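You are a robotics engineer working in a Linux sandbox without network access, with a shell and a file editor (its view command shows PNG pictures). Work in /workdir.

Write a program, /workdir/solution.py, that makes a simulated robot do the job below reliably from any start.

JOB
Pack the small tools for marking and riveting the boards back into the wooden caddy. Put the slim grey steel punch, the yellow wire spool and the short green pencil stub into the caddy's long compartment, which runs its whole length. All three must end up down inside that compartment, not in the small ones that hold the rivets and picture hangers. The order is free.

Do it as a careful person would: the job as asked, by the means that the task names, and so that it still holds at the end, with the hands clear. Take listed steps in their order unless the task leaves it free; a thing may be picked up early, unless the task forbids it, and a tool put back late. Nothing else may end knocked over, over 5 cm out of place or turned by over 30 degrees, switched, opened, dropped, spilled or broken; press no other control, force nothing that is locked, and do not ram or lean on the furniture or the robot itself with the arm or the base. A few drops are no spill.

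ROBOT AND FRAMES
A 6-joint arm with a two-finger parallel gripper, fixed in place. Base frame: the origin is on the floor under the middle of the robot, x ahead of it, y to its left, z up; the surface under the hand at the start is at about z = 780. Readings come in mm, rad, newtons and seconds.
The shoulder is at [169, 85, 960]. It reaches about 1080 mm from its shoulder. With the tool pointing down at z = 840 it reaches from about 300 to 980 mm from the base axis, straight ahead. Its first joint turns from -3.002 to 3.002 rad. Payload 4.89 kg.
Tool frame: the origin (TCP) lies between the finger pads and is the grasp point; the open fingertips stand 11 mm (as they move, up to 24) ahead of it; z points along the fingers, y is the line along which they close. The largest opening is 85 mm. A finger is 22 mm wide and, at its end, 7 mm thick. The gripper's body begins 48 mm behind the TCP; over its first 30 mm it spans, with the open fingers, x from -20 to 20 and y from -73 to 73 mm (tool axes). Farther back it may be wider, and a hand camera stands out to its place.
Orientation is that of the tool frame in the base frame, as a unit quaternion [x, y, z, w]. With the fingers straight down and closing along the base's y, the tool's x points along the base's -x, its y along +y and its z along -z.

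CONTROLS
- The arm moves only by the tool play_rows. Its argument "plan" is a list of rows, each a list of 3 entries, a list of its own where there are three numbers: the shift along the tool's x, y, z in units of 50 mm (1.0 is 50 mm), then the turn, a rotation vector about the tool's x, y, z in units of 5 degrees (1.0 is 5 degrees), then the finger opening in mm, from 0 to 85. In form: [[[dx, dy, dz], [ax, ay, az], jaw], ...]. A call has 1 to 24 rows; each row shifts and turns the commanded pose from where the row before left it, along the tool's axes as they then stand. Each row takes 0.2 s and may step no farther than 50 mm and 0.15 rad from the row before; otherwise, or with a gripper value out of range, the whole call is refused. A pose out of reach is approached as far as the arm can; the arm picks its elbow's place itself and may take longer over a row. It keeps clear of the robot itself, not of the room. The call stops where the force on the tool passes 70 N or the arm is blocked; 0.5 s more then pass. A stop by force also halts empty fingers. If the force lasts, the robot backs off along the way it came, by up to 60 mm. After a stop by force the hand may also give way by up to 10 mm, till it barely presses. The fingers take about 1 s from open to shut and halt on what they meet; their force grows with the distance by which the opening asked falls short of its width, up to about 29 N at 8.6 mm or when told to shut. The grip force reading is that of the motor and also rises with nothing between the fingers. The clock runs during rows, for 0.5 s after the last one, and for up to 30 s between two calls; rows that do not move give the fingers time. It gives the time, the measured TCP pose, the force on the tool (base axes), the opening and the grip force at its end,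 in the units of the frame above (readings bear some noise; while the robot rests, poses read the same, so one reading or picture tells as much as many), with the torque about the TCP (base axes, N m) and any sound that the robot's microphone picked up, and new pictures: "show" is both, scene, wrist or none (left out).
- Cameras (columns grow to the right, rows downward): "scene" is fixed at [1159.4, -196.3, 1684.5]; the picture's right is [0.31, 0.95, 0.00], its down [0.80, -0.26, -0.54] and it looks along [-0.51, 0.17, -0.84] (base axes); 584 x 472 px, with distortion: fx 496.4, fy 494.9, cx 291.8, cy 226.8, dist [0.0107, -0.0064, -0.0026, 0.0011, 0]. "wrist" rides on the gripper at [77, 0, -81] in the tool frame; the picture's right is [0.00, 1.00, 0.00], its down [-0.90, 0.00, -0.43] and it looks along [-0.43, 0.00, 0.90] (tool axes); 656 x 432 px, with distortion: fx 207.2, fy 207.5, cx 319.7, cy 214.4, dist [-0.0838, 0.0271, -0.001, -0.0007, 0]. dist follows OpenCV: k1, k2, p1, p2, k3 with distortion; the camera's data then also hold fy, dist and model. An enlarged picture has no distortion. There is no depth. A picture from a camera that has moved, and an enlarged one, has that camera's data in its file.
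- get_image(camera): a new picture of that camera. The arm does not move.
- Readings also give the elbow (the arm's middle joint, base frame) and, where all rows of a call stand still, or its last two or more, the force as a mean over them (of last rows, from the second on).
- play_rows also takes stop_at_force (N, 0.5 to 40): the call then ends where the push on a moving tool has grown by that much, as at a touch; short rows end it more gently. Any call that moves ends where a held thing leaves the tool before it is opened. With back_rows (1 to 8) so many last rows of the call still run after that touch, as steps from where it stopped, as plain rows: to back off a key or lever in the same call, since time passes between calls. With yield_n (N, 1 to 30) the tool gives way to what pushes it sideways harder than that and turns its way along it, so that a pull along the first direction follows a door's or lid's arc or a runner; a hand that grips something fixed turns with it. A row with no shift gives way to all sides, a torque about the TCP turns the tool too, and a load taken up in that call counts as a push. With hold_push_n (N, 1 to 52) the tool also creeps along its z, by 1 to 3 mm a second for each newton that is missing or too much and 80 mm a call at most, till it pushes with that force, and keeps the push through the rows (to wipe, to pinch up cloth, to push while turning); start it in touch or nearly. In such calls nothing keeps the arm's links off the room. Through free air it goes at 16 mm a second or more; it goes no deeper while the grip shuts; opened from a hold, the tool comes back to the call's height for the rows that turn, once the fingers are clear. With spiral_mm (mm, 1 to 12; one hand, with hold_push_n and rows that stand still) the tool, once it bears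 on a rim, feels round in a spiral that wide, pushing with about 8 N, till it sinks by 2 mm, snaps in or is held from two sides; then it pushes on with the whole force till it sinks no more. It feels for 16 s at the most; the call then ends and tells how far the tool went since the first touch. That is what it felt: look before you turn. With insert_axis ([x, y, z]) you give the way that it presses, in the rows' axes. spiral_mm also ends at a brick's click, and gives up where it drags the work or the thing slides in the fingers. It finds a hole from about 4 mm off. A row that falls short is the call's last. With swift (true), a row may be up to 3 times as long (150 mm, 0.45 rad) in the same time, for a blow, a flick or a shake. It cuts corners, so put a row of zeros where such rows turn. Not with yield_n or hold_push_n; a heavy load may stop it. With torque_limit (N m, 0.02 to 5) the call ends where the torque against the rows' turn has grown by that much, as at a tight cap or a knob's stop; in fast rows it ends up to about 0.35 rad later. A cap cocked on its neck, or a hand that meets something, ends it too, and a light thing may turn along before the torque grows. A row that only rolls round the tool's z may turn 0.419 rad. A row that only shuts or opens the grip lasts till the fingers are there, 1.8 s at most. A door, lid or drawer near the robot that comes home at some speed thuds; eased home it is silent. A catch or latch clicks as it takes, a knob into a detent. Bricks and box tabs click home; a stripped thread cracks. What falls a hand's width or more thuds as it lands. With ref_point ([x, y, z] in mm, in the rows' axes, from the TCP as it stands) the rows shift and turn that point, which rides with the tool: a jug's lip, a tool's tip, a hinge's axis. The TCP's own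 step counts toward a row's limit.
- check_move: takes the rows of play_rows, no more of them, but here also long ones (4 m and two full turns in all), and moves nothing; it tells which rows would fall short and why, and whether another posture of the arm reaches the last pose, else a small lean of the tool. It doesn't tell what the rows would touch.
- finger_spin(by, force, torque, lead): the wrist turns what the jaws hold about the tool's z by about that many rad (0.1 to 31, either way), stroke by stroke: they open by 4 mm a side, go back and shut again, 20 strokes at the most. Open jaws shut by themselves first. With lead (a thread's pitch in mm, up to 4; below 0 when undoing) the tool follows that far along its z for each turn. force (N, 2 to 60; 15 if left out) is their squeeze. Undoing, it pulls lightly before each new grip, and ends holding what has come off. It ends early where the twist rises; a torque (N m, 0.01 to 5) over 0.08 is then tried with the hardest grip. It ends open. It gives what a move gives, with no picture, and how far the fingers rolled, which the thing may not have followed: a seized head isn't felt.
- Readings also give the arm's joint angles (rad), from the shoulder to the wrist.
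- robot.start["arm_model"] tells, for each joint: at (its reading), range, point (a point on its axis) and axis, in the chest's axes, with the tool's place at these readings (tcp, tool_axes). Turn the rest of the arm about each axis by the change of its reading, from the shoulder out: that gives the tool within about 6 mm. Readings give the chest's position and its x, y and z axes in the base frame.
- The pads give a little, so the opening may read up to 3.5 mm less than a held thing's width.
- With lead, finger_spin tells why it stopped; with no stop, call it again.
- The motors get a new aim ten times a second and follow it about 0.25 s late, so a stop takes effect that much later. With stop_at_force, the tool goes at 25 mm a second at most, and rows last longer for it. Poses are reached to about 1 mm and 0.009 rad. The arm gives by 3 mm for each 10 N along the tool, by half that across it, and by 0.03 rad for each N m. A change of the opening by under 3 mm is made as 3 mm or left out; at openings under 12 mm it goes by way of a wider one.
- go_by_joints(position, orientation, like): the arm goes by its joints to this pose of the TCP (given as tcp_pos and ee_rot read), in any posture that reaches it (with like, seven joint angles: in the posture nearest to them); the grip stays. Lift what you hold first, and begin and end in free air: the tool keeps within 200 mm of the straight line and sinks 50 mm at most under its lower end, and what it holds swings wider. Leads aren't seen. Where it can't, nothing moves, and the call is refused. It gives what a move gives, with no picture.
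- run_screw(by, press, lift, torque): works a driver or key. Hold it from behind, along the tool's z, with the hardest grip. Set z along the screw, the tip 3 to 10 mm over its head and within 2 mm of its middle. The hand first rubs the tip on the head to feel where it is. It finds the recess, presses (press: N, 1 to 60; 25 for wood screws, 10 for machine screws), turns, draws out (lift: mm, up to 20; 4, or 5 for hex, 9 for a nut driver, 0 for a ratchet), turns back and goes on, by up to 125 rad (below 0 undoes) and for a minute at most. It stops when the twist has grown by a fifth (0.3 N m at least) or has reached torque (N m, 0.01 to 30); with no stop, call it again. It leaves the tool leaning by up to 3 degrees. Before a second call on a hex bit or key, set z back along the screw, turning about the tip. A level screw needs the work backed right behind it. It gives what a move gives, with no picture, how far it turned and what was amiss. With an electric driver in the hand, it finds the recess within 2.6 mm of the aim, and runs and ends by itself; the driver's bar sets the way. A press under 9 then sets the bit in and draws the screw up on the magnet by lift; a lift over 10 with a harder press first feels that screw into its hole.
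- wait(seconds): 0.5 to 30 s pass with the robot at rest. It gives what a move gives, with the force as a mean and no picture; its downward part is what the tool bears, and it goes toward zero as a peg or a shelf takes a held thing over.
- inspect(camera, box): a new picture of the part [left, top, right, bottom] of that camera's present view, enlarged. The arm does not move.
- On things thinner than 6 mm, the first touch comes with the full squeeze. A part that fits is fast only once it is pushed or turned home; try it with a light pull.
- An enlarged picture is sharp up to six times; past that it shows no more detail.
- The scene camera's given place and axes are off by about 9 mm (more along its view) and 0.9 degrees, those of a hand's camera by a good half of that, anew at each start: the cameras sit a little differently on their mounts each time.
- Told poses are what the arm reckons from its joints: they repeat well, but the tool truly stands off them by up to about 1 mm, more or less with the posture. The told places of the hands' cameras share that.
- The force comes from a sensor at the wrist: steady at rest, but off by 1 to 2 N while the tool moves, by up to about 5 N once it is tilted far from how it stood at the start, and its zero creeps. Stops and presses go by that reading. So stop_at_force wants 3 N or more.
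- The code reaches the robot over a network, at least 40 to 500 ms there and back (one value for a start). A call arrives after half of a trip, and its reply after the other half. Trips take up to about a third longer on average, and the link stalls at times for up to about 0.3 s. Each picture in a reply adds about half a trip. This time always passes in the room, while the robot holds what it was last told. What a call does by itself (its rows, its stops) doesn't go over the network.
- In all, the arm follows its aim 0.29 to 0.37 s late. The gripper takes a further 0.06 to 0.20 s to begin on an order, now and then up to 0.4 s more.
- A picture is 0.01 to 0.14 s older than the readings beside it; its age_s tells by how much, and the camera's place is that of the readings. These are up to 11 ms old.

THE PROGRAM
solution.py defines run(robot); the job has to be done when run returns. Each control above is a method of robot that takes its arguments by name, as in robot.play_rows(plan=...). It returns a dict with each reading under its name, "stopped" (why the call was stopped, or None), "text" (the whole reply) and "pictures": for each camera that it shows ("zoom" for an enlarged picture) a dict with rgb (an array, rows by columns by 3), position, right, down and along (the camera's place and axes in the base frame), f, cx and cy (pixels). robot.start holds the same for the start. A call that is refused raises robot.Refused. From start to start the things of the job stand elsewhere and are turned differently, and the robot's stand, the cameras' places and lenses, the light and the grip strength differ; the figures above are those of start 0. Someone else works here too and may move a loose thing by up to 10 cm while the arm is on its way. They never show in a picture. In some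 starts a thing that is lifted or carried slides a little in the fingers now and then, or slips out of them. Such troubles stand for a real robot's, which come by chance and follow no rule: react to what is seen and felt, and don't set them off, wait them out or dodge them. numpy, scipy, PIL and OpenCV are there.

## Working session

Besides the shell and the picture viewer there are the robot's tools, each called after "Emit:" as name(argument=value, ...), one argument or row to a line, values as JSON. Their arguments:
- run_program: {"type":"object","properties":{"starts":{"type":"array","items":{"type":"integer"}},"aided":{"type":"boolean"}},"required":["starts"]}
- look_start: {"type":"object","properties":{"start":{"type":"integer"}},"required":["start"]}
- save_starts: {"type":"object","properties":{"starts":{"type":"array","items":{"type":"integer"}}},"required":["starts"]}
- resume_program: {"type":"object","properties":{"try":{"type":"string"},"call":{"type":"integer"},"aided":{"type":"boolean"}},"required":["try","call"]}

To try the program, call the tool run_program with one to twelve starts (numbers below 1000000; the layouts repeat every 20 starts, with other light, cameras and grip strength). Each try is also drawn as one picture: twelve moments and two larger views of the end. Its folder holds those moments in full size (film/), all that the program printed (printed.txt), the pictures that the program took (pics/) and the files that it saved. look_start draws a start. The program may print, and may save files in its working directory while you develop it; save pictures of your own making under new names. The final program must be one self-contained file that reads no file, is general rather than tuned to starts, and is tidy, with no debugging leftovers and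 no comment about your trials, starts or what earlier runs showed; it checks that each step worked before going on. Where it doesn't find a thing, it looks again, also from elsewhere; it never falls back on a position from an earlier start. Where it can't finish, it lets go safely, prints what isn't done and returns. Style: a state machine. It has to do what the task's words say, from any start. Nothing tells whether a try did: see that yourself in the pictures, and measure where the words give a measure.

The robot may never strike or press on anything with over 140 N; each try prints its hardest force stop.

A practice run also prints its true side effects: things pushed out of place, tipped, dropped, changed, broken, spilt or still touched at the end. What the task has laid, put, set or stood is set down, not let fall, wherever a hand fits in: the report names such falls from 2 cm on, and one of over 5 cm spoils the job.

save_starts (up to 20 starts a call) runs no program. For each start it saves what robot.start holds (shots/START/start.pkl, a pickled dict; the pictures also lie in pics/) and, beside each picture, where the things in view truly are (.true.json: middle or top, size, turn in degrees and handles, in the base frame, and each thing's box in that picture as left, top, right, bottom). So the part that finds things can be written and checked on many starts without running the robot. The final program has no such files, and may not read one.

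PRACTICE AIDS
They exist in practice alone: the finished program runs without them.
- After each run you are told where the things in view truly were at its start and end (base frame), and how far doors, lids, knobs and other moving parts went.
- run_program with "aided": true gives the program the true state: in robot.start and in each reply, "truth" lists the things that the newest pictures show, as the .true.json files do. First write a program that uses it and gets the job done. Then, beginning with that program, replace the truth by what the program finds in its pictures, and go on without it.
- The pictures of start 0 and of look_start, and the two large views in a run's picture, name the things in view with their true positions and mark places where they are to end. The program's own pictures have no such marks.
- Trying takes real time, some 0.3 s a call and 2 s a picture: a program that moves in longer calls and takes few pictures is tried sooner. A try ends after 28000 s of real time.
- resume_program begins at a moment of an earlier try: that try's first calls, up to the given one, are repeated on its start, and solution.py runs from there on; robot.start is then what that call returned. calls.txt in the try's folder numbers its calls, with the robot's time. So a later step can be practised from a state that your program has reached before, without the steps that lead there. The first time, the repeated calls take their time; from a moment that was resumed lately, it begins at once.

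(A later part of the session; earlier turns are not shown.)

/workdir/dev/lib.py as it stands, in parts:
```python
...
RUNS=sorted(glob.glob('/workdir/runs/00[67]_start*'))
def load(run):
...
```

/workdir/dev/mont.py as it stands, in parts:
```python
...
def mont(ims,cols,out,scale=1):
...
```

View /tmp/m.png

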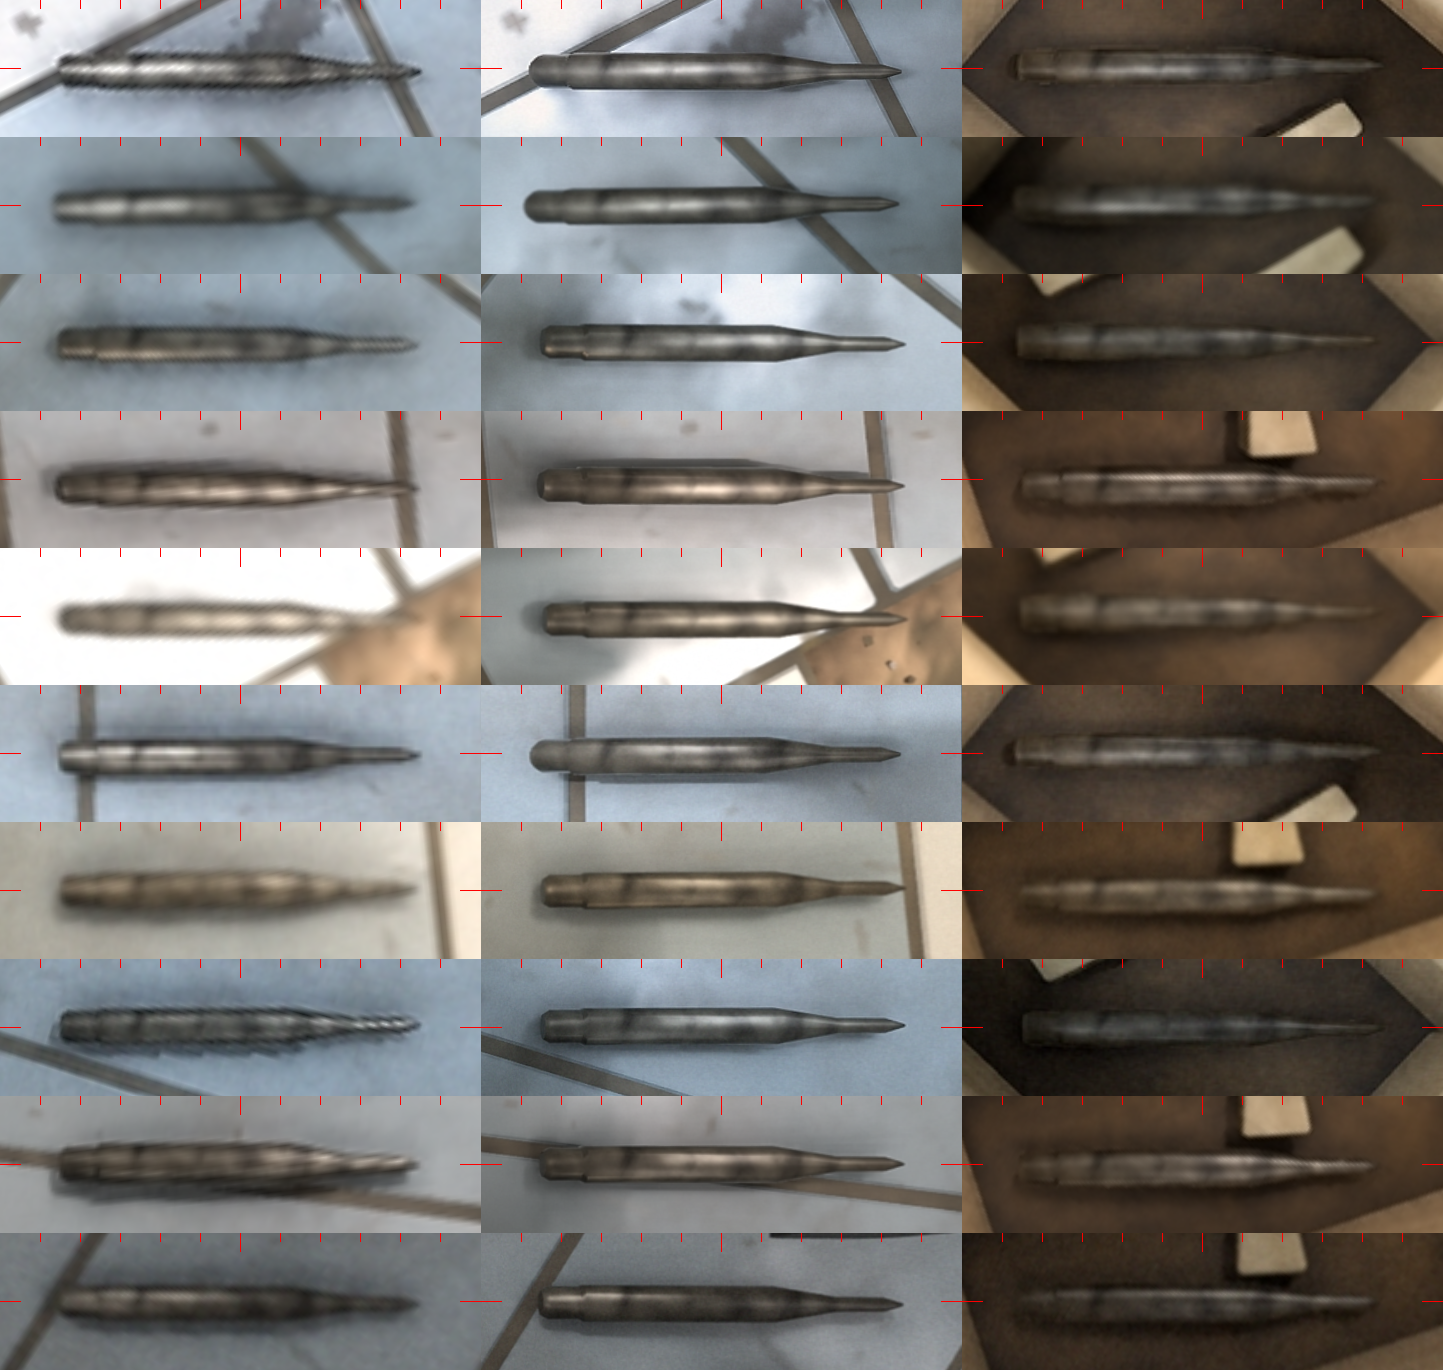

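```bash
cd /workdir && ls && ls src dev runs && cat src/a_head.py src/b_arm.py src/c_view.py
```

```text
dev
pics
runs
shots
solution.py
src
start0
dev:
base.py
cal0.py
collect.py
exp1.py
lib.py
meas.py
meas2.py
mont.py
t1.py
t2.py
tplan.py
vis0.py

runs:
002_start17
003_start0
004_start0
005_start0
006_start100
006_start117
007_start101
007_start102
007_start103
007_start104
007_start105
007_start106
007_start107
007_start108
007_start109
008_start107
009_start107
010_start107
011_start100
011_start104
011_start107

src:
a_head.py
b_arm.py
c_view.py
e_plan.py
"""Pack the punch, the wire spool and the pencil stub into the caddy's long compartment.

A state machine (class Job) surveys the bench with the hand camera, calibrates that
camera against the bench top, and then fetches the things one by one. Each is laid on
a free part of the compartment's floor, in a pose planned for the hand to fit in.
Lengths are in mm and angles in rad.
"""
from dataclasses import dataclass, replace

import cv2
import numpy as np
from scipy.optimize import least_squares
from scipy.spatial.transform import Rotation

BENCH_Z = 780.0         # the tiled top
TRAY_Z = 786.6          # the floor of the caddy
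RIM, HANDLE = 45.0, 58.0            # heights over that floor
HALF_WIDTH, HALF_LENGTH = 41.5, 75.0    # of the long compartment
TALL_Z = 905.0          # what is not seen to be low is taken to be this high
UP = np.array([0.0, 0.0, 1.0])


@dataclass(frozen=True)
class Kind:
    """A thing to pack. It is gripped `grip` ahead of its middle, across its width."""
    name: str
    length: float
    width: float
    height: float
    grip: float = 0.0

    @property
    def round(self):
        return self.length == self.width


PUNCH = Kind("punch", 90.0, 9.0, 9.0, grip=-7.0)
SPOOL = Kind("spool", 41.0, 41.0, 16.0)
PENCIL = Kind("pencil", 64.0, 7.0, 7.0)


def heading(angle):
    """The level unit vector(s) at that angle."""
    angle = np.asarray(angle, float)
    return np.stack([np.cos(angle), np.sin(angle), np.zeros_like(angle)], -1)


def wrap(angle, period=2 * np.pi):
    return (angle + period / 2) % period - period / 2


def disc(radius):
    reach = int(np.ceil(radius))
    rows, cols = np.mgrid[-reach:reach + 1, -reach:reach + 1]
    return (np.hypot(rows, cols) <= radius + 0.01).astype(np.uint8)


def blur(image, sigma):
    return cv2.GaussianBlur(image, (0, 0), sigma)


# --------------------------------------------------------------------------- the arm

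DOWN = Rotation.from_quat([0, 1, 0, 0])
CAMERA_AHEAD = 77.0     # of the fingers, along the tool's x


def orientation(yaw, lean=0.0, pitch=0.0):
    """Fingers down, turned by yaw, then tilted about the tool's x (lean) and y (pitch)."""
    yaw, lean, pitch = np.broadcast_arrays(yaw, lean, pitch)
    zero = np.zeros_like(yaw, float)
    return (Rotation.from_rotvec(np.stack([zero, zero, yaw], -1)) * DOWN
            * Rotation.from_rotvec(np.stack([lean, pitch, zero], -1)))


def tip_ahead(opening):
    """How far the fingertips stand ahead of the TCP."""
    return float(np.interp(opening, [0, 10, 25, 41, 55, 70, 85],
                           [24.2, 24.2, 23.8, 22.3, 19.8, 16.2, 11.0]))


def hand_outline(opening):
    """Points on the fingers, their links, the body and the camera, in the tool frame."""
    half, tip = opening / 2, tip_ahead(opening)
    elbow = 62.0 + 0.08 * opening
    # Outer edge of a finger: distance from the middle, height over the tip, half breadth.
    edge = [(half, 0, 11), (half + 7, 0, 11), (half + 7, 6, 11), (half + 13, 6, 7),
            (half + 13, 22, 7), (half + 13, 38, 11), (half + 20, 40.5, 13),
            (half + 27, 42.5, 13.5), (half + 31, 47, 13.5)]
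    edge += [(half + 31 + share * (elbow - half - 31), 47 + share * 41, 13.5)
             for share in (0.1, 0.2, 0.3, 0.45, 0.6, 0.8, 1.0)]
    points = [(across * breadth, side * out, tip - height)
              for out, height, breadth in edge for side in (-1, 1) for across in (-1, 0, 1)]
    points += [(x, y, -78) for x in (-54, 64, 80, 97) for y in (-20, 0, 20)]
    return np.array(points, float)


class Arm:
    """Moves the tool between poses given as position, yaw, lean and pitch."""

    def __init__(self, robot):
        self.robot = robot
        self.reading = robot.start
        self.jaw = 85.0
        model = robot.start["arm_model"]
        joint = np.array(model["point"]) + robot.start["chest position"]
        sideways = np.array(model["axis"][1])

        def span(a, b):
            return np.linalg.norm(np.cross(joint[b] - joint[a], sideways))

        self.pivot = np.array([*joint[0, :2], joint[1, 2]])
        self.links = span(1, 3) + span(3, 4)
        tcp = np.array(model["tcp"]) + robot.start["chest position"]
        tool_z = np.array(model["tool_axes"][2])
        self.tool_length = (tcp - joint[5]) @ tool_z
        wrist = tcp - self.tool_length * tool_z
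        self.wrist_link = np.linalg.norm(wrist - joint[5])
        self.offset = (wrist - self.pivot) @ sideways
        self.roll_range = model["range"][6][1] - 0.12

    @property
    def position(self):
        return np.array(self.reading["tcp_pos"], float)

    @property
    def rotation(self):
        return Rotation.from_quat(self.reading["ee_rot"])

    @property
    def opening(self):
        return self.reading["gripper_width"]

    @property
    def angles(self):
        """Yaw, lean and pitch; the yaw is counted on from the wrist's middle position."""
        turn = self.rotation * DOWN.inv()
        yaw = self.wound(2 * np.arctan2(*turn.as_quat()[2:]), self.position)
        lean, pitch, _ = (orientation(yaw).inv() * self.rotation).as_rotvec()
        return np.array([yaw, lean, pitch])

    def azimuth(self, position):
        """The first joint's angle with the wrist over that position."""
        away = np.asarray(position, float)[..., :2] - self.pivot[:2]
        radius = np.maximum(np.linalg.norm(away, axis=-1), 200.0)
        return np.arctan2(away[..., 1], away[..., 0]) - np.arcsin(self.offset / radius)

    def wound(self, yaw, position):
        """The same yaw, within half a turn of the wrist's middle position."""
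        middle = self.azimuth(position)
        return middle + wrap(yaw - middle)

    def overreach(self, position, yaw, tool_z=-UP):
        """By about how many mm poses exceed the reach or the wrist's range; 0 if they don't."""
        wrist = np.asarray(position, float) - self.tool_length * tool_z
        away = wrist - self.pivot
        radial = np.sqrt(np.maximum(away[..., 0] ** 2 + away[..., 1] ** 2 - self.offset ** 2, 1))
        tilt = np.arctan2(np.sum(tool_z * heading(self.azimuth(wrist)), -1), -tool_z[..., 2])
        stretch = np.hypot(radial - self.wrist_link * np.cos(tilt),
                           away[..., 2] - self.wrist_link * np.sin(tilt))
        roll = np.abs(wrap(yaw - self.azimuth(wrist)))
        return (np.maximum(stretch - (self.links - 10), 0) + np.maximum(260 - stretch, 0)
                + 200 * np.maximum(roll - self.roll_range, 0))

    def move(self, position, angles=None, jaw=None, step=40.0, touch=None):
        """Goes along a straight line. Returns why it stopped short, or None."""
        self.jaw = self.jaw if jaw is None else float(jaw)
        start = np.r_[self.position, self.angles]
        goal = np.r_[position, start[3:] if angles is None else angles]
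        goal[3] = self.wound(goal[3], goal[:3])
        travel = goal - start
        count = max(np.linalg.norm(travel[:3]) / step, np.abs(travel[3:]).sum() / 0.13)
        if touch:
            shares = np.linspace(0, 1, int(count) + 2)
        else:
            speed = np.ones(int(count) + 3)
            speed[[0, -1]] = 1 / 3
            speed[[1, -2]] = 2 / 3
            shares = np.r_[0, np.cumsum(speed)] / speed.sum()
        poses = start + shares[:, None] * travel
        turns = orientation(*poses[:, 3:].T)
        shifts = turns[:-1].inv().apply(np.diff(poses[:, :3], axis=0)) / 50
        twists = (turns[:-1].inv() * turns[1:]).as_rotvec(degrees=True) / 5
        rows = [[s.tolist(), t.tolist(), self.jaw] for s, t in zip(shifts, twists)]
        options = {"stop_at_force": touch} if touch else {}
        for first in range(0, len(rows), 24):
            self.reading = self.robot.play_rows(plan=rows[first:first + 24], **options)
            if self.reading["stopped"]:
                return self.reading["stopped"]
        return None

    def lift(self, z, **options):
        """Goes straight up or down to that height."""
        return self.move([*self.position[:2], z], **options)

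    def grip(self, jaw):
        self.jaw = float(jaw)
        still = [[0, 0, 0], [0, 0, 0], self.jaw]
        self.reading = self.robot.play_rows(plan=[still] * 3)


# --------------------------------------------------------------------------- pictures

@dataclass
class View:
    """An undistorted picture and its camera; the columns of `axes` are right, down, along."""
    rgb: np.ndarray
    position: np.ndarray
    axes: np.ndarray
    focal: float
    centre: np.ndarray
    valid: np.ndarray       # the pixels that the hand does not cover

    @classmethod
    def of(cls, picture):
        axes = np.c_[picture["right"], picture["down"], picture["along"]]
        rgb = np.asarray(picture["rgb"], np.uint8)
        return cls(rgb, np.array(picture["position"], float), Rotation.from_matrix(axes).as_matrix(),
                   picture["f"], np.array([picture["cx"], picture["cy"]]), np.ones(rgb.shape[:2], np.uint8))

    def remounted(self, error):
        """The same picture, with the camera shifted and turned in its own axes."""
        return replace(self, position=self.position + self.axes @ error[:3],
                       axes=self.axes @ Rotation.from_rotvec(error[3:]).as_matrix())

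    def project(self, points):
        local = (np.asarray(points) - self.position) @ self.axes
        return self.centre + self.focal * local[..., :2] / np.maximum(local[..., 2:], 1e-3)

    def on_level(self, pixels, z):
        """Where the rays of these pixels meet the level z."""
        rays = (np.asarray(pixels) - self.centre) / self.focal @ self.axes[:, :2].T + self.axes[:, 2]
        return self.position + rays * (z - self.position[2]) / np.minimum(rays[..., 2:], -0.05)

    def sample(self, image, points):
        """An image of this view at a grid of points in space; 0 outside the picture."""
        pixels = np.clip(self.project(points), -9, 9999).astype(np.float32)
        return cv2.remap(image, pixels[..., 0], pixels[..., 1], cv2.INTER_LINEAR)

    def sees(self, points):
        return self.sample(self.valid * np.uint8(255), points) == 255


def level_grid(centre, z, reach, cell, yaw=0.0):
    """A grid of points on the level z; rows run along the yaw and columns to its left."""
    rows, cols = (cell * np.arange(-int(r / cell), int(r / cell) + 1) for r in np.broadcast_to(reach, 2))
    return (np.array([centre[0], centre[1], z]) + rows[:, None, None] * heading(yaw)
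            + cols[None, :, None] * heading(yaw + np.pi / 2))


def bench_matches(views, centre, search):
    """Pixel pairs at which two of the views show the same mark on the bench."""
    half, cell = 12, 0.8
    grid = level_grid(centre, BENCH_Z, 240, cell)
    rim = search + half + 1
    images, masks = [], []
    for view in views:
        grey = np.log(view.sample(view.rgb, grid).mean(-1, dtype=np.float32) + 10)
        images.append(blur(grey, 1.2) - blur(grey, 6))
        mask = cv2.erode(view.sees(grid).astype(np.uint8), np.ones((41, 41)))
        masks.append(np.pad(mask[rim:-rim, rim:-rim], rim))
    pairs = []
    for i, j in zip(*np.triu_indices(len(views), 1)):
        corners = cv2.goodFeaturesToTrack(images[i], 70, 0.002, 14, mask=masks[i] & masks[j], blockSize=9)
        found = []
        for col, row in [] if corners is None else corners[:, 0].astype(int):
            patch = images[i][row - half:row + half + 1, col - half:col + half + 1]
            window = images[j][row - rim + 1:row + rim, col - rim + 1:col + rim]
            score = cv2.matchTemplate(window, patch, cv2.TM_CCOEFF_NORMED)
            r, c = np.unravel_index(score.argmax(), score.shape)
            if score[r, c] > 0.75 and 0 < min(r, c) and max(r, c) < 2 * search:
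                shift = [r + vertex(score[r - 1:r + 2, c]) - search, c + vertex(score[r, c - 1:c + 2]) - search, 0]
                found.append([grid[row, col], grid[row, col] + cell * np.array(shift)])
        if found:
            found = np.array(found)
            pairs.append((i, j, views[i].project(found[:, 0]), views[j].project(found[:, 1])))
    return pairs


def vertex(three):
    """Where the parabola through three values peaks, from the middle one."""
    return 0.5 * (three[0] - three[2]) / min(three[0] - 2 * three[1] + three[2], -1e-9)


def calibrate(views, centre):
    """The camera's mounting error under which the views agree on the bench, or None."""
    error = np.zeros(6)
    expected = np.array([4, 4, 4, 0.008, 0.008, 0.008])
    for search, tolerances in ((30, (8, 5, 3, 2, 1.2)), (6, (2, 1.2, 0.8, 0.8))):
        pairs = bench_matches([view.remounted(error) for view in views], centre, search)
        if not pairs:
            return None

        def misfits(guess):
            fixed = [view.remounted(guess) for view in views]
            return np.vstack([fixed[i].on_level(a, BENCH_Z) - fixed[j].on_level(b, BENCH_Z)
                              for i, j, a, b in pairs])[:, :2]

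        for tolerance in tolerances:
            weight = 1 / (1 + (misfits(error) ** 2).sum(1, keepdims=True) / tolerance ** 2)
            error = least_squares(lambda guess: np.r_[(weight * misfits(guess)).ravel(), guess / expected],
                                  error, x_scale=expected).x
    agreeing = np.linalg.norm(misfits(error), axis=1) < 1.2
    return error if agreeing.sum() >= 60 and np.all(np.abs(error) < 5 * expected) else None
```

```bash
cd /workdir && cat src/e_plan.py dev/collect.py dev/lib.py dev/mont.py
```

```text
# --------------------------------------------------------------------------- planning

class Relief:
    """A map of heights in 1 mm cells, about a level frame in the base frame."""
    REACH = 200

    def __init__(self, origin, yaw):
        self.origin, self.yaw = np.array([origin[0], origin[1], 0.0]), yaw
        self.axes = np.array([heading(yaw), heading(yaw + np.pi / 2)])
        self.u, self.v = np.mgrid[-self.REACH:self.REACH + 1, -self.REACH:self.REACH + 1]
        self.cells = self.origin + self.u[..., None] * self.axes[0] + self.v[..., None] * self.axes[1]
        self.height = np.full(self.u.shape, BENCH_Z, np.float32)

    def raise_to(self, where, z):
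        self.height[where] = np.maximum(self.height[where], z)

    def grown(self, margins):
        """The heights with everything widened by each of the margins."""
        return np.array([cv2.dilate(self.height, disc(margin)) for margin in margins])

    def under(self, layers, points):
        index = np.rint((points - self.origin) @ self.axes.T).astype(int) + self.REACH
        index = np.clip(index, 0, 2 * self.REACH)
        return layers[:, index[..., 0], index[..., 1]]


@dataclass
class Hold:
    """How a thing sits in the fingers: its middle (tool frame) and where its point faces."""
    kind: Kind
    middle: np.ndarray
    facing: int

    def outline(self, slack=0.0):
        """Points on the thing's underside; a rod's ends are lengthened by the slack."""
        kind = self.kind
        if kind.round:
            ring = heading(np.linspace(0, 2 * np.pi, 24, endpoint=False)) * kind.width / 2
            points = np.vstack([ring, 0.6 * ring[::2], [[0, 0, 0]]])
        else:
            along = np.linspace(-kind.length / 2 - slack, kind.length / 2 + slack, 21)
            radius = np.interp(along, [0.15 * kind.length, kind.length / 2], [kind.width / 2, 1])
            points = np.vstack([np.c_[self.facing * along, side * radius, 0 * along]
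                                for side in (-1, 1)])
        return points + self.middle + [0, 0, kind.height / 2]

    @property
    def release(self):
        """The opening that lets it go."""
        return max(self.kind.width + 5.5, 13.5)


@dataclass
class Placing:
    position: np.ndarray    # of the TCP when the fingers open
    angles: np.ndarray
    fall: float             # from there to the compartment's floor
    cost: float


HOVER_Z = TRAY_Z + HANDLE + 38      # of the TCP, with what it holds clear of the handle


def plan_placing(arm, relief, hold):
    """Searches for the pose that brings the thing lowest over free floor, with room to spare."""
    margins, weights = (1.5, 3, 5, 8), np.array([0.35, 0.35, 0.2, 0.1])
    layers = relief.grown(margins)
    hand, body, padded = hand_outline(hold.release), hold.outline(), hold.outline(slack=4)

    def judge(samples):
        spot = relief.origin + samples[:, :2] @ relief.axes
        matrix = orientation(*samples[:, 2:].T).as_matrix()

        def lowest(points):
            offsets = np.einsum("nij,kj->nki", matrix, points)
            ground = relief.under(layers, spot[:, None] + offsets)
            return (ground - offsets[..., 2]).max(-1), ground.max(-1)

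        hand_z, _ = lowest(hand)
        thing_z, _ = lowest(padded)
        _, bed = lowest(body)
        levels = np.maximum(hand_z, thing_z)
        falls = levels + (matrix @ body.mean(0))[:, 2] - TRAY_Z
        hover = spot + HOVER_Z * UP
        cost = (weights @ falls + 1.6 * np.array([0.8, 0.15, 0.04, 0.01]) @ (bed - TRAY_Z)
                + 8 * np.abs(samples[:, 3:]).sum(1)
                + 5 * arm.overreach(hover, samples[:, 2], matrix[:, :, 2]))
        return cost, spot + levels[1][:, None] * UP, falls[1]

    random = np.random.default_rng(0)
    limit = np.array([HALF_WIDTH - 8, HALF_LENGTH - 8, np.pi, 0.35, 0.3])
    samples = random.uniform(-limit, limit, (12000, 5))
    samples[::2, 3:] = 0
    spread = np.array([6, 8, 0.25, 0.08, 0.05])
    for keep, scale in ((200, 1), (100, 0.7), (60, 0.5), (40, 0.3), (20, 0.2), (10, 0.1)):
        best = samples[np.argsort(judge(samples)[0])[:keep]]
        children = np.repeat(best, 3000 // keep, axis=0)
        children += random.normal(size=children.shape) * spread * scale * (random.random(children.shape) < 0.7)
        children[:, 3:] = np.clip(children[:, 3:], -limit[3:], limit[3:])
        samples = np.vstack([best, children])
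    cost, position, fall = judge(samples)
    best = cost.argmin()
    return Placing(position[best], samples[best, 2:], fall[best], cost[best])


import pickle
def run(robot):
    arm=Arm(robot); log=[]; T={}
    def note(r):
        for t in r.get('truth',[]): T[t['name']]=t
    def pic(tag,box):
        r=robot.inspect(camera='wrist',box=box); note(r)
        log.append(dict(tag=tag,pic=r['pictures']['zoom'],truth=r.get('truth'),reading={k:v for k,v in arm.reading.items() if k not in('truth','pictures')},box=box))
        return View.of(r['pictures']['zoom'])
    def over(xy,z,yaw): return arm.move(np.array([*xy,z])+77*heading(yaw),[yaw,0,0])
    note(robot.start)
    W=[132,0,508,250]
    for xy in ((590,330),(720,250),(760,-170),(590,-150)):
        over(xy,1090,0); pic('survey',W)
    for xy,z,yaw in (((570,0),960,-1.4),((580,-20),900,0.0),((600,-40),950,1.4),((640,-20),900,2.4)):
        over(xy,z,yaw); pic('cal',W)
    def caddy():
        if 'caddy tool compartment' in T:
            t=T['caddy tool compartment']; return np.array(t['top']),np.radians(t['yaw'])
    def look_caddy():
        o,y=caddy() or (np.array([730,-190,787.]),0)
        yaw=arm.azimuth(o)
        arm.lift(950)
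        p=np.array([*o[:2],950])+50*heading(yaw)
        while arm.overreach(p,yaw)>0: p-=5*heading(yaw)
        arm.move(p,[yaw,0,0]); pic('caddy',W)
    look_caddy(); placed=[]
    for kind,name in ((PUNCH,'nail punch'),(SPOOL,'wire spool'),(PENCIL,'pencil stub')):
      for attempt in range(3):
        def aim():
            t=T[name]; c=np.array(t['centre']); ang=np.radians(t['yaw']+(90 if kind is PENCIL else 0))
            yaw=arm.azimuth(c)+wrap(ang-arm.azimuth(c),np.pi) if not kind.round else np.pi/2*0.9
            return c+kind.grip*heading(ang),yaw,(1 if np.cos(ang-yaw)<0 else -1)
        jaw=kind.width+18
        c,yaw,facing=aim(); arm.lift(max(arm.position[2],930)); arm.move([*c[:2],930],[yaw,0,0],jaw=jaw)
        pic('far_'+kind.name,W)
        c,yaw,facing=aim(); arm.move([*c[:2],855],[yaw,0,0])
        pic('near_'+kind.name,[200,130,440,290]); c2,yaw,facing=aim()
        if np.linalg.norm(c2-c)>2: print('MOVED',name,c,c2); arm.move([*c2[:2],855],[yaw,0,0])
        tip=tip_ahead(kind.width)
        arm.lift(BENCH_Z+tip+8); s=arm.move([*c2[:2],BENCH_Z+tip+(1.5 if kind.round else 0.7)],step=3,touch=4)
        z=arm.position[2]; arm.grip(0); w=arm.opening
        s2=arm.lift(860); pic('held_'+kind.name,[200,130,440,290])
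        def inhand():
            t=T[name]; return arm.rotation.inv().apply(np.array(t['centre'])-arm.position).round(1).tolist(),t['tilt']
        print(kind.name,'grip z',z,bool(s),'w',w,arm.opening,arm.reading['grasp_force'],s2,inhand())
        if arm.opening<3: continue
        hold=Hold(kind,np.array([facing*-kind.grip,0,z-BENCH_Z-kind.height/2]),facing)
        o,y=caddy(); r=Relief(o,y); a,b=r.u,r.v
        r.raise_to((a>-140)&(a<48)&(abs(b)<82),TRAY_Z+RIM)
        r.height[(abs(a)<HALF_WIDTH)&(abs(b)<HALF_LENGTH)]=TRAY_Z
        r.raise_to((a>-55)&(a<=-HALF_WIDTH)&(abs(b)<92),TRAY_Z+HANDLE)
        m=np.zeros(a.shape,np.uint8); cv2.fillPoly(m,[np.array([[2,-17],[11,-16],[9,18],[-8,14]])+200],1); r.raise_to(m>0,TRAY_Z+13)
        r.raise_to((r.cells[...,0]<o[0]-35)&(r.cells[...,1]<o[1]-90),TALL_Z)
        for k,P in placed:
            P=(P-r.origin)@r.axes.T+200; m[:]=0; cv2.fillPoly(m,[cv2.convexHull(np.rint(P[:,::-1]).astype(np.int32))],1); r.raise_to(m>0,TRAY_Z+k.height)
        p=plan_placing(arm,r,hold)
        s=arm.lift(HOVER_Z) or arm.move([*p.position[:2],HOVER_Z],p.angles)
        pic('hover_'+kind.name,[70,10,570,343])
        print('  hover',s,arm.opening,inhand(),'err',(arm.position-[*p.position[:2],HOVER_Z]).round(1))
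        if arm.opening<3: continue
        s=arm.move(p.position,p.angles,step=4,touch=4)
        print('  place',bool(s),(arm.position-p.position).round(1),'fall',p.fall.round(1))
        placed.append((kind,arm.position+arm.rotation.apply(hold.outline())))
        arm.grip(hold.release); arm.lift(HOVER_Z); look_caddy()
        print('  rest',(np.array(T[name]['centre'])-[0,0,TRAY_Z]-r.origin)@np.r_[r.axes,[UP]].T.round(3),T[name]['tilt'],T.get('wood offcut',{}).get('yaw'))
        break
    pickle.dump(log,open('log.pkl','wb'))
import pickle,time,sys,glob,os
sys.path.insert(0,'/workdir/dev'); from mont import mont
for n in sorted(glob.glob('/workdir/src/[a-e]_*.py')): exec(compile(open(n).read(),n,'exec'))
RUNS=sorted(glob.glob('/workdir/runs/00[67]_start*'))
def load(run):
    L=pickle.load(open(run+'/log.pkl','rb'))
    for l in L: l['raw']=View.of(l['pic']); l['T']={t['name']:t for t in l['truth']}
    f='/tmp/cal_'+os.path.basename(run)+'.npy'
    if not os.path.exists(f):
        e=calibrate([l['raw'] for l in L[:8]],(620,0)); np.save(f,e)
    e=np.load(f)
    for l in L: l['v']=l['raw'].remounted(e)
    return L,e
import sys,cv2,numpy as np
def mont(ims,cols,out,scale=1):
    ims=[cv2.imread(i) if isinstance(i,str) else i for i in ims]
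    if scale!=1: ims=[cv2.resize(i,None,fx=scale,fy=scale,interpolation=cv2.INTER_AREA if scale<1 else cv2.INTER_CUBIC) for i in ims]
    h=max(i.shape[0] for i in ims); w=max(i.shape[1] for i in ims)
    rows=(len(ims)+cols-1)//cols
    o=np.zeros((rows*h,cols*w,3),np.uint8)
    for k,i in enumerate(ims):
        if i.ndim==2: i=np.dstack([i]*3)
        o[k//cols*h:k//cols*h+i.shape[0],k%cols*w:k%cols*w+i.shape[1]]=i
    cv2.imwrite(out,o)
if __name__=='__main__':
    mont(sys.argv[3:],int(sys.argv[1]),'/tmp/m.png',float(sys.argv[2]))
```

```bash
cd /workdir && cat > dev/show.py <<'EOF'
exec(open('/workdir/dev/lib.py').read())
L,e=load(RUNS[int(sys.argv[1])])
print([l['tag'] for l in L])
print(e)
ims=[]
for l in L:
    im=l['raw'].rgb[...,::-1].copy(); cv2.putText(im,l['tag'],(5,20),0,0.7,(0,0,255),2); ims.append(im)
mont(ims,4,'/tmp/m.png',0.6)
for n,t in L[8]['T'].items(): print(n,t)
EOF
python3 dev/show.py 2; nproc
```

```text
['survey', 'survey', 'survey', 'survey', 'cal', 'cal', 'cal', 'cal', 'caddy', 'far_punch', 'near_punch', 'held_punch', 'hover_punch', 'caddy', 'far_spool', 'near_spool', 'held_spool', 'far_spool', 'near_spool', 'held_spool', 'hover_spool', 'caddy', 'far_pencil', 'near_pencil', 'held_pencil', 'far_pencil', 'near_pencil', 'held_pencil', 'far_pencil', 'near_pencil', 'held_pencil', 'hover_pencil', 'caddy']
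[ 1.23742488e+00  1.37031629e+00 -2.72536678e+00  3.60889613e-03
 -1.58344240e-03  4.55860714e-03]
nail punch {'name': 'nail punch', 'centre': [549.0, 330.0, 785.0], 'size': [90.0, 9.0, 9.0], 'yaw': 38.0, 'tilt': 6, 'foot_top_z': [780.0, 790.0]}
caddy tool compartment {'name': 'caddy tool compartment', 'top': [849.0, -266.0, 787.0], 'size': [82.0, 148.0], 'yaw': -66.0}
wire spool {'name': 'wire spool', 'centre': [652.0, -47.0, 788.0], 'size': [41.0, 41.0, 16.0], 'yaw': 178.0, 'tilt': 0, 'foot_top_z': [780.0, 796.0]}
pencil stub {'name': 'pencil stub', 'centre': [581.0, -150.0, 783.0], 'size': [7.0, 7.0, 64.0], 'yaw': -90.0, 'tilt': 90, 'foot_top_z': [778.0, 788.0]}
wood offcut {'name': 'wood offcut', 'centre': [851.0, -264.0, 793.0], 'size': [32.0, 17.0, 13.0], 'yaw': -78.0, 'tilt': 0, 'foot_top_z': [787.0, 800.0]}
wooden caddy {'name': 'wooden caddy', 'centre': [830.0, -223.0, 812.0], 'size': [191.0, 187.0, 65.0], 'yaw': -66.0, 'tilt': 0, 'foot_top_z': [780.0, 845.0], 'handles': [[830.0, -221.0, 837.0]]}
picture hanger {'name': 'picture hanger', 'centre': [856.0, -172.0, 793.0], 'size': [11.0, 18.0, 3.0], 'yaw': 156.0, 'tilt': 155, 'foot_top_z': [788.0, 799.0]}
picture hanger ring {'name': 'picture hanger ring', 'centre': [864.0, -169.0, 793.0], 'moves': 'turns', 'axis': [-0.72, -0.65, -0.24], 'pivot': [870.0, -175.0, 792.0], 'now': 1.1, 'shut_open': [0.0, 100.0]}
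2
```

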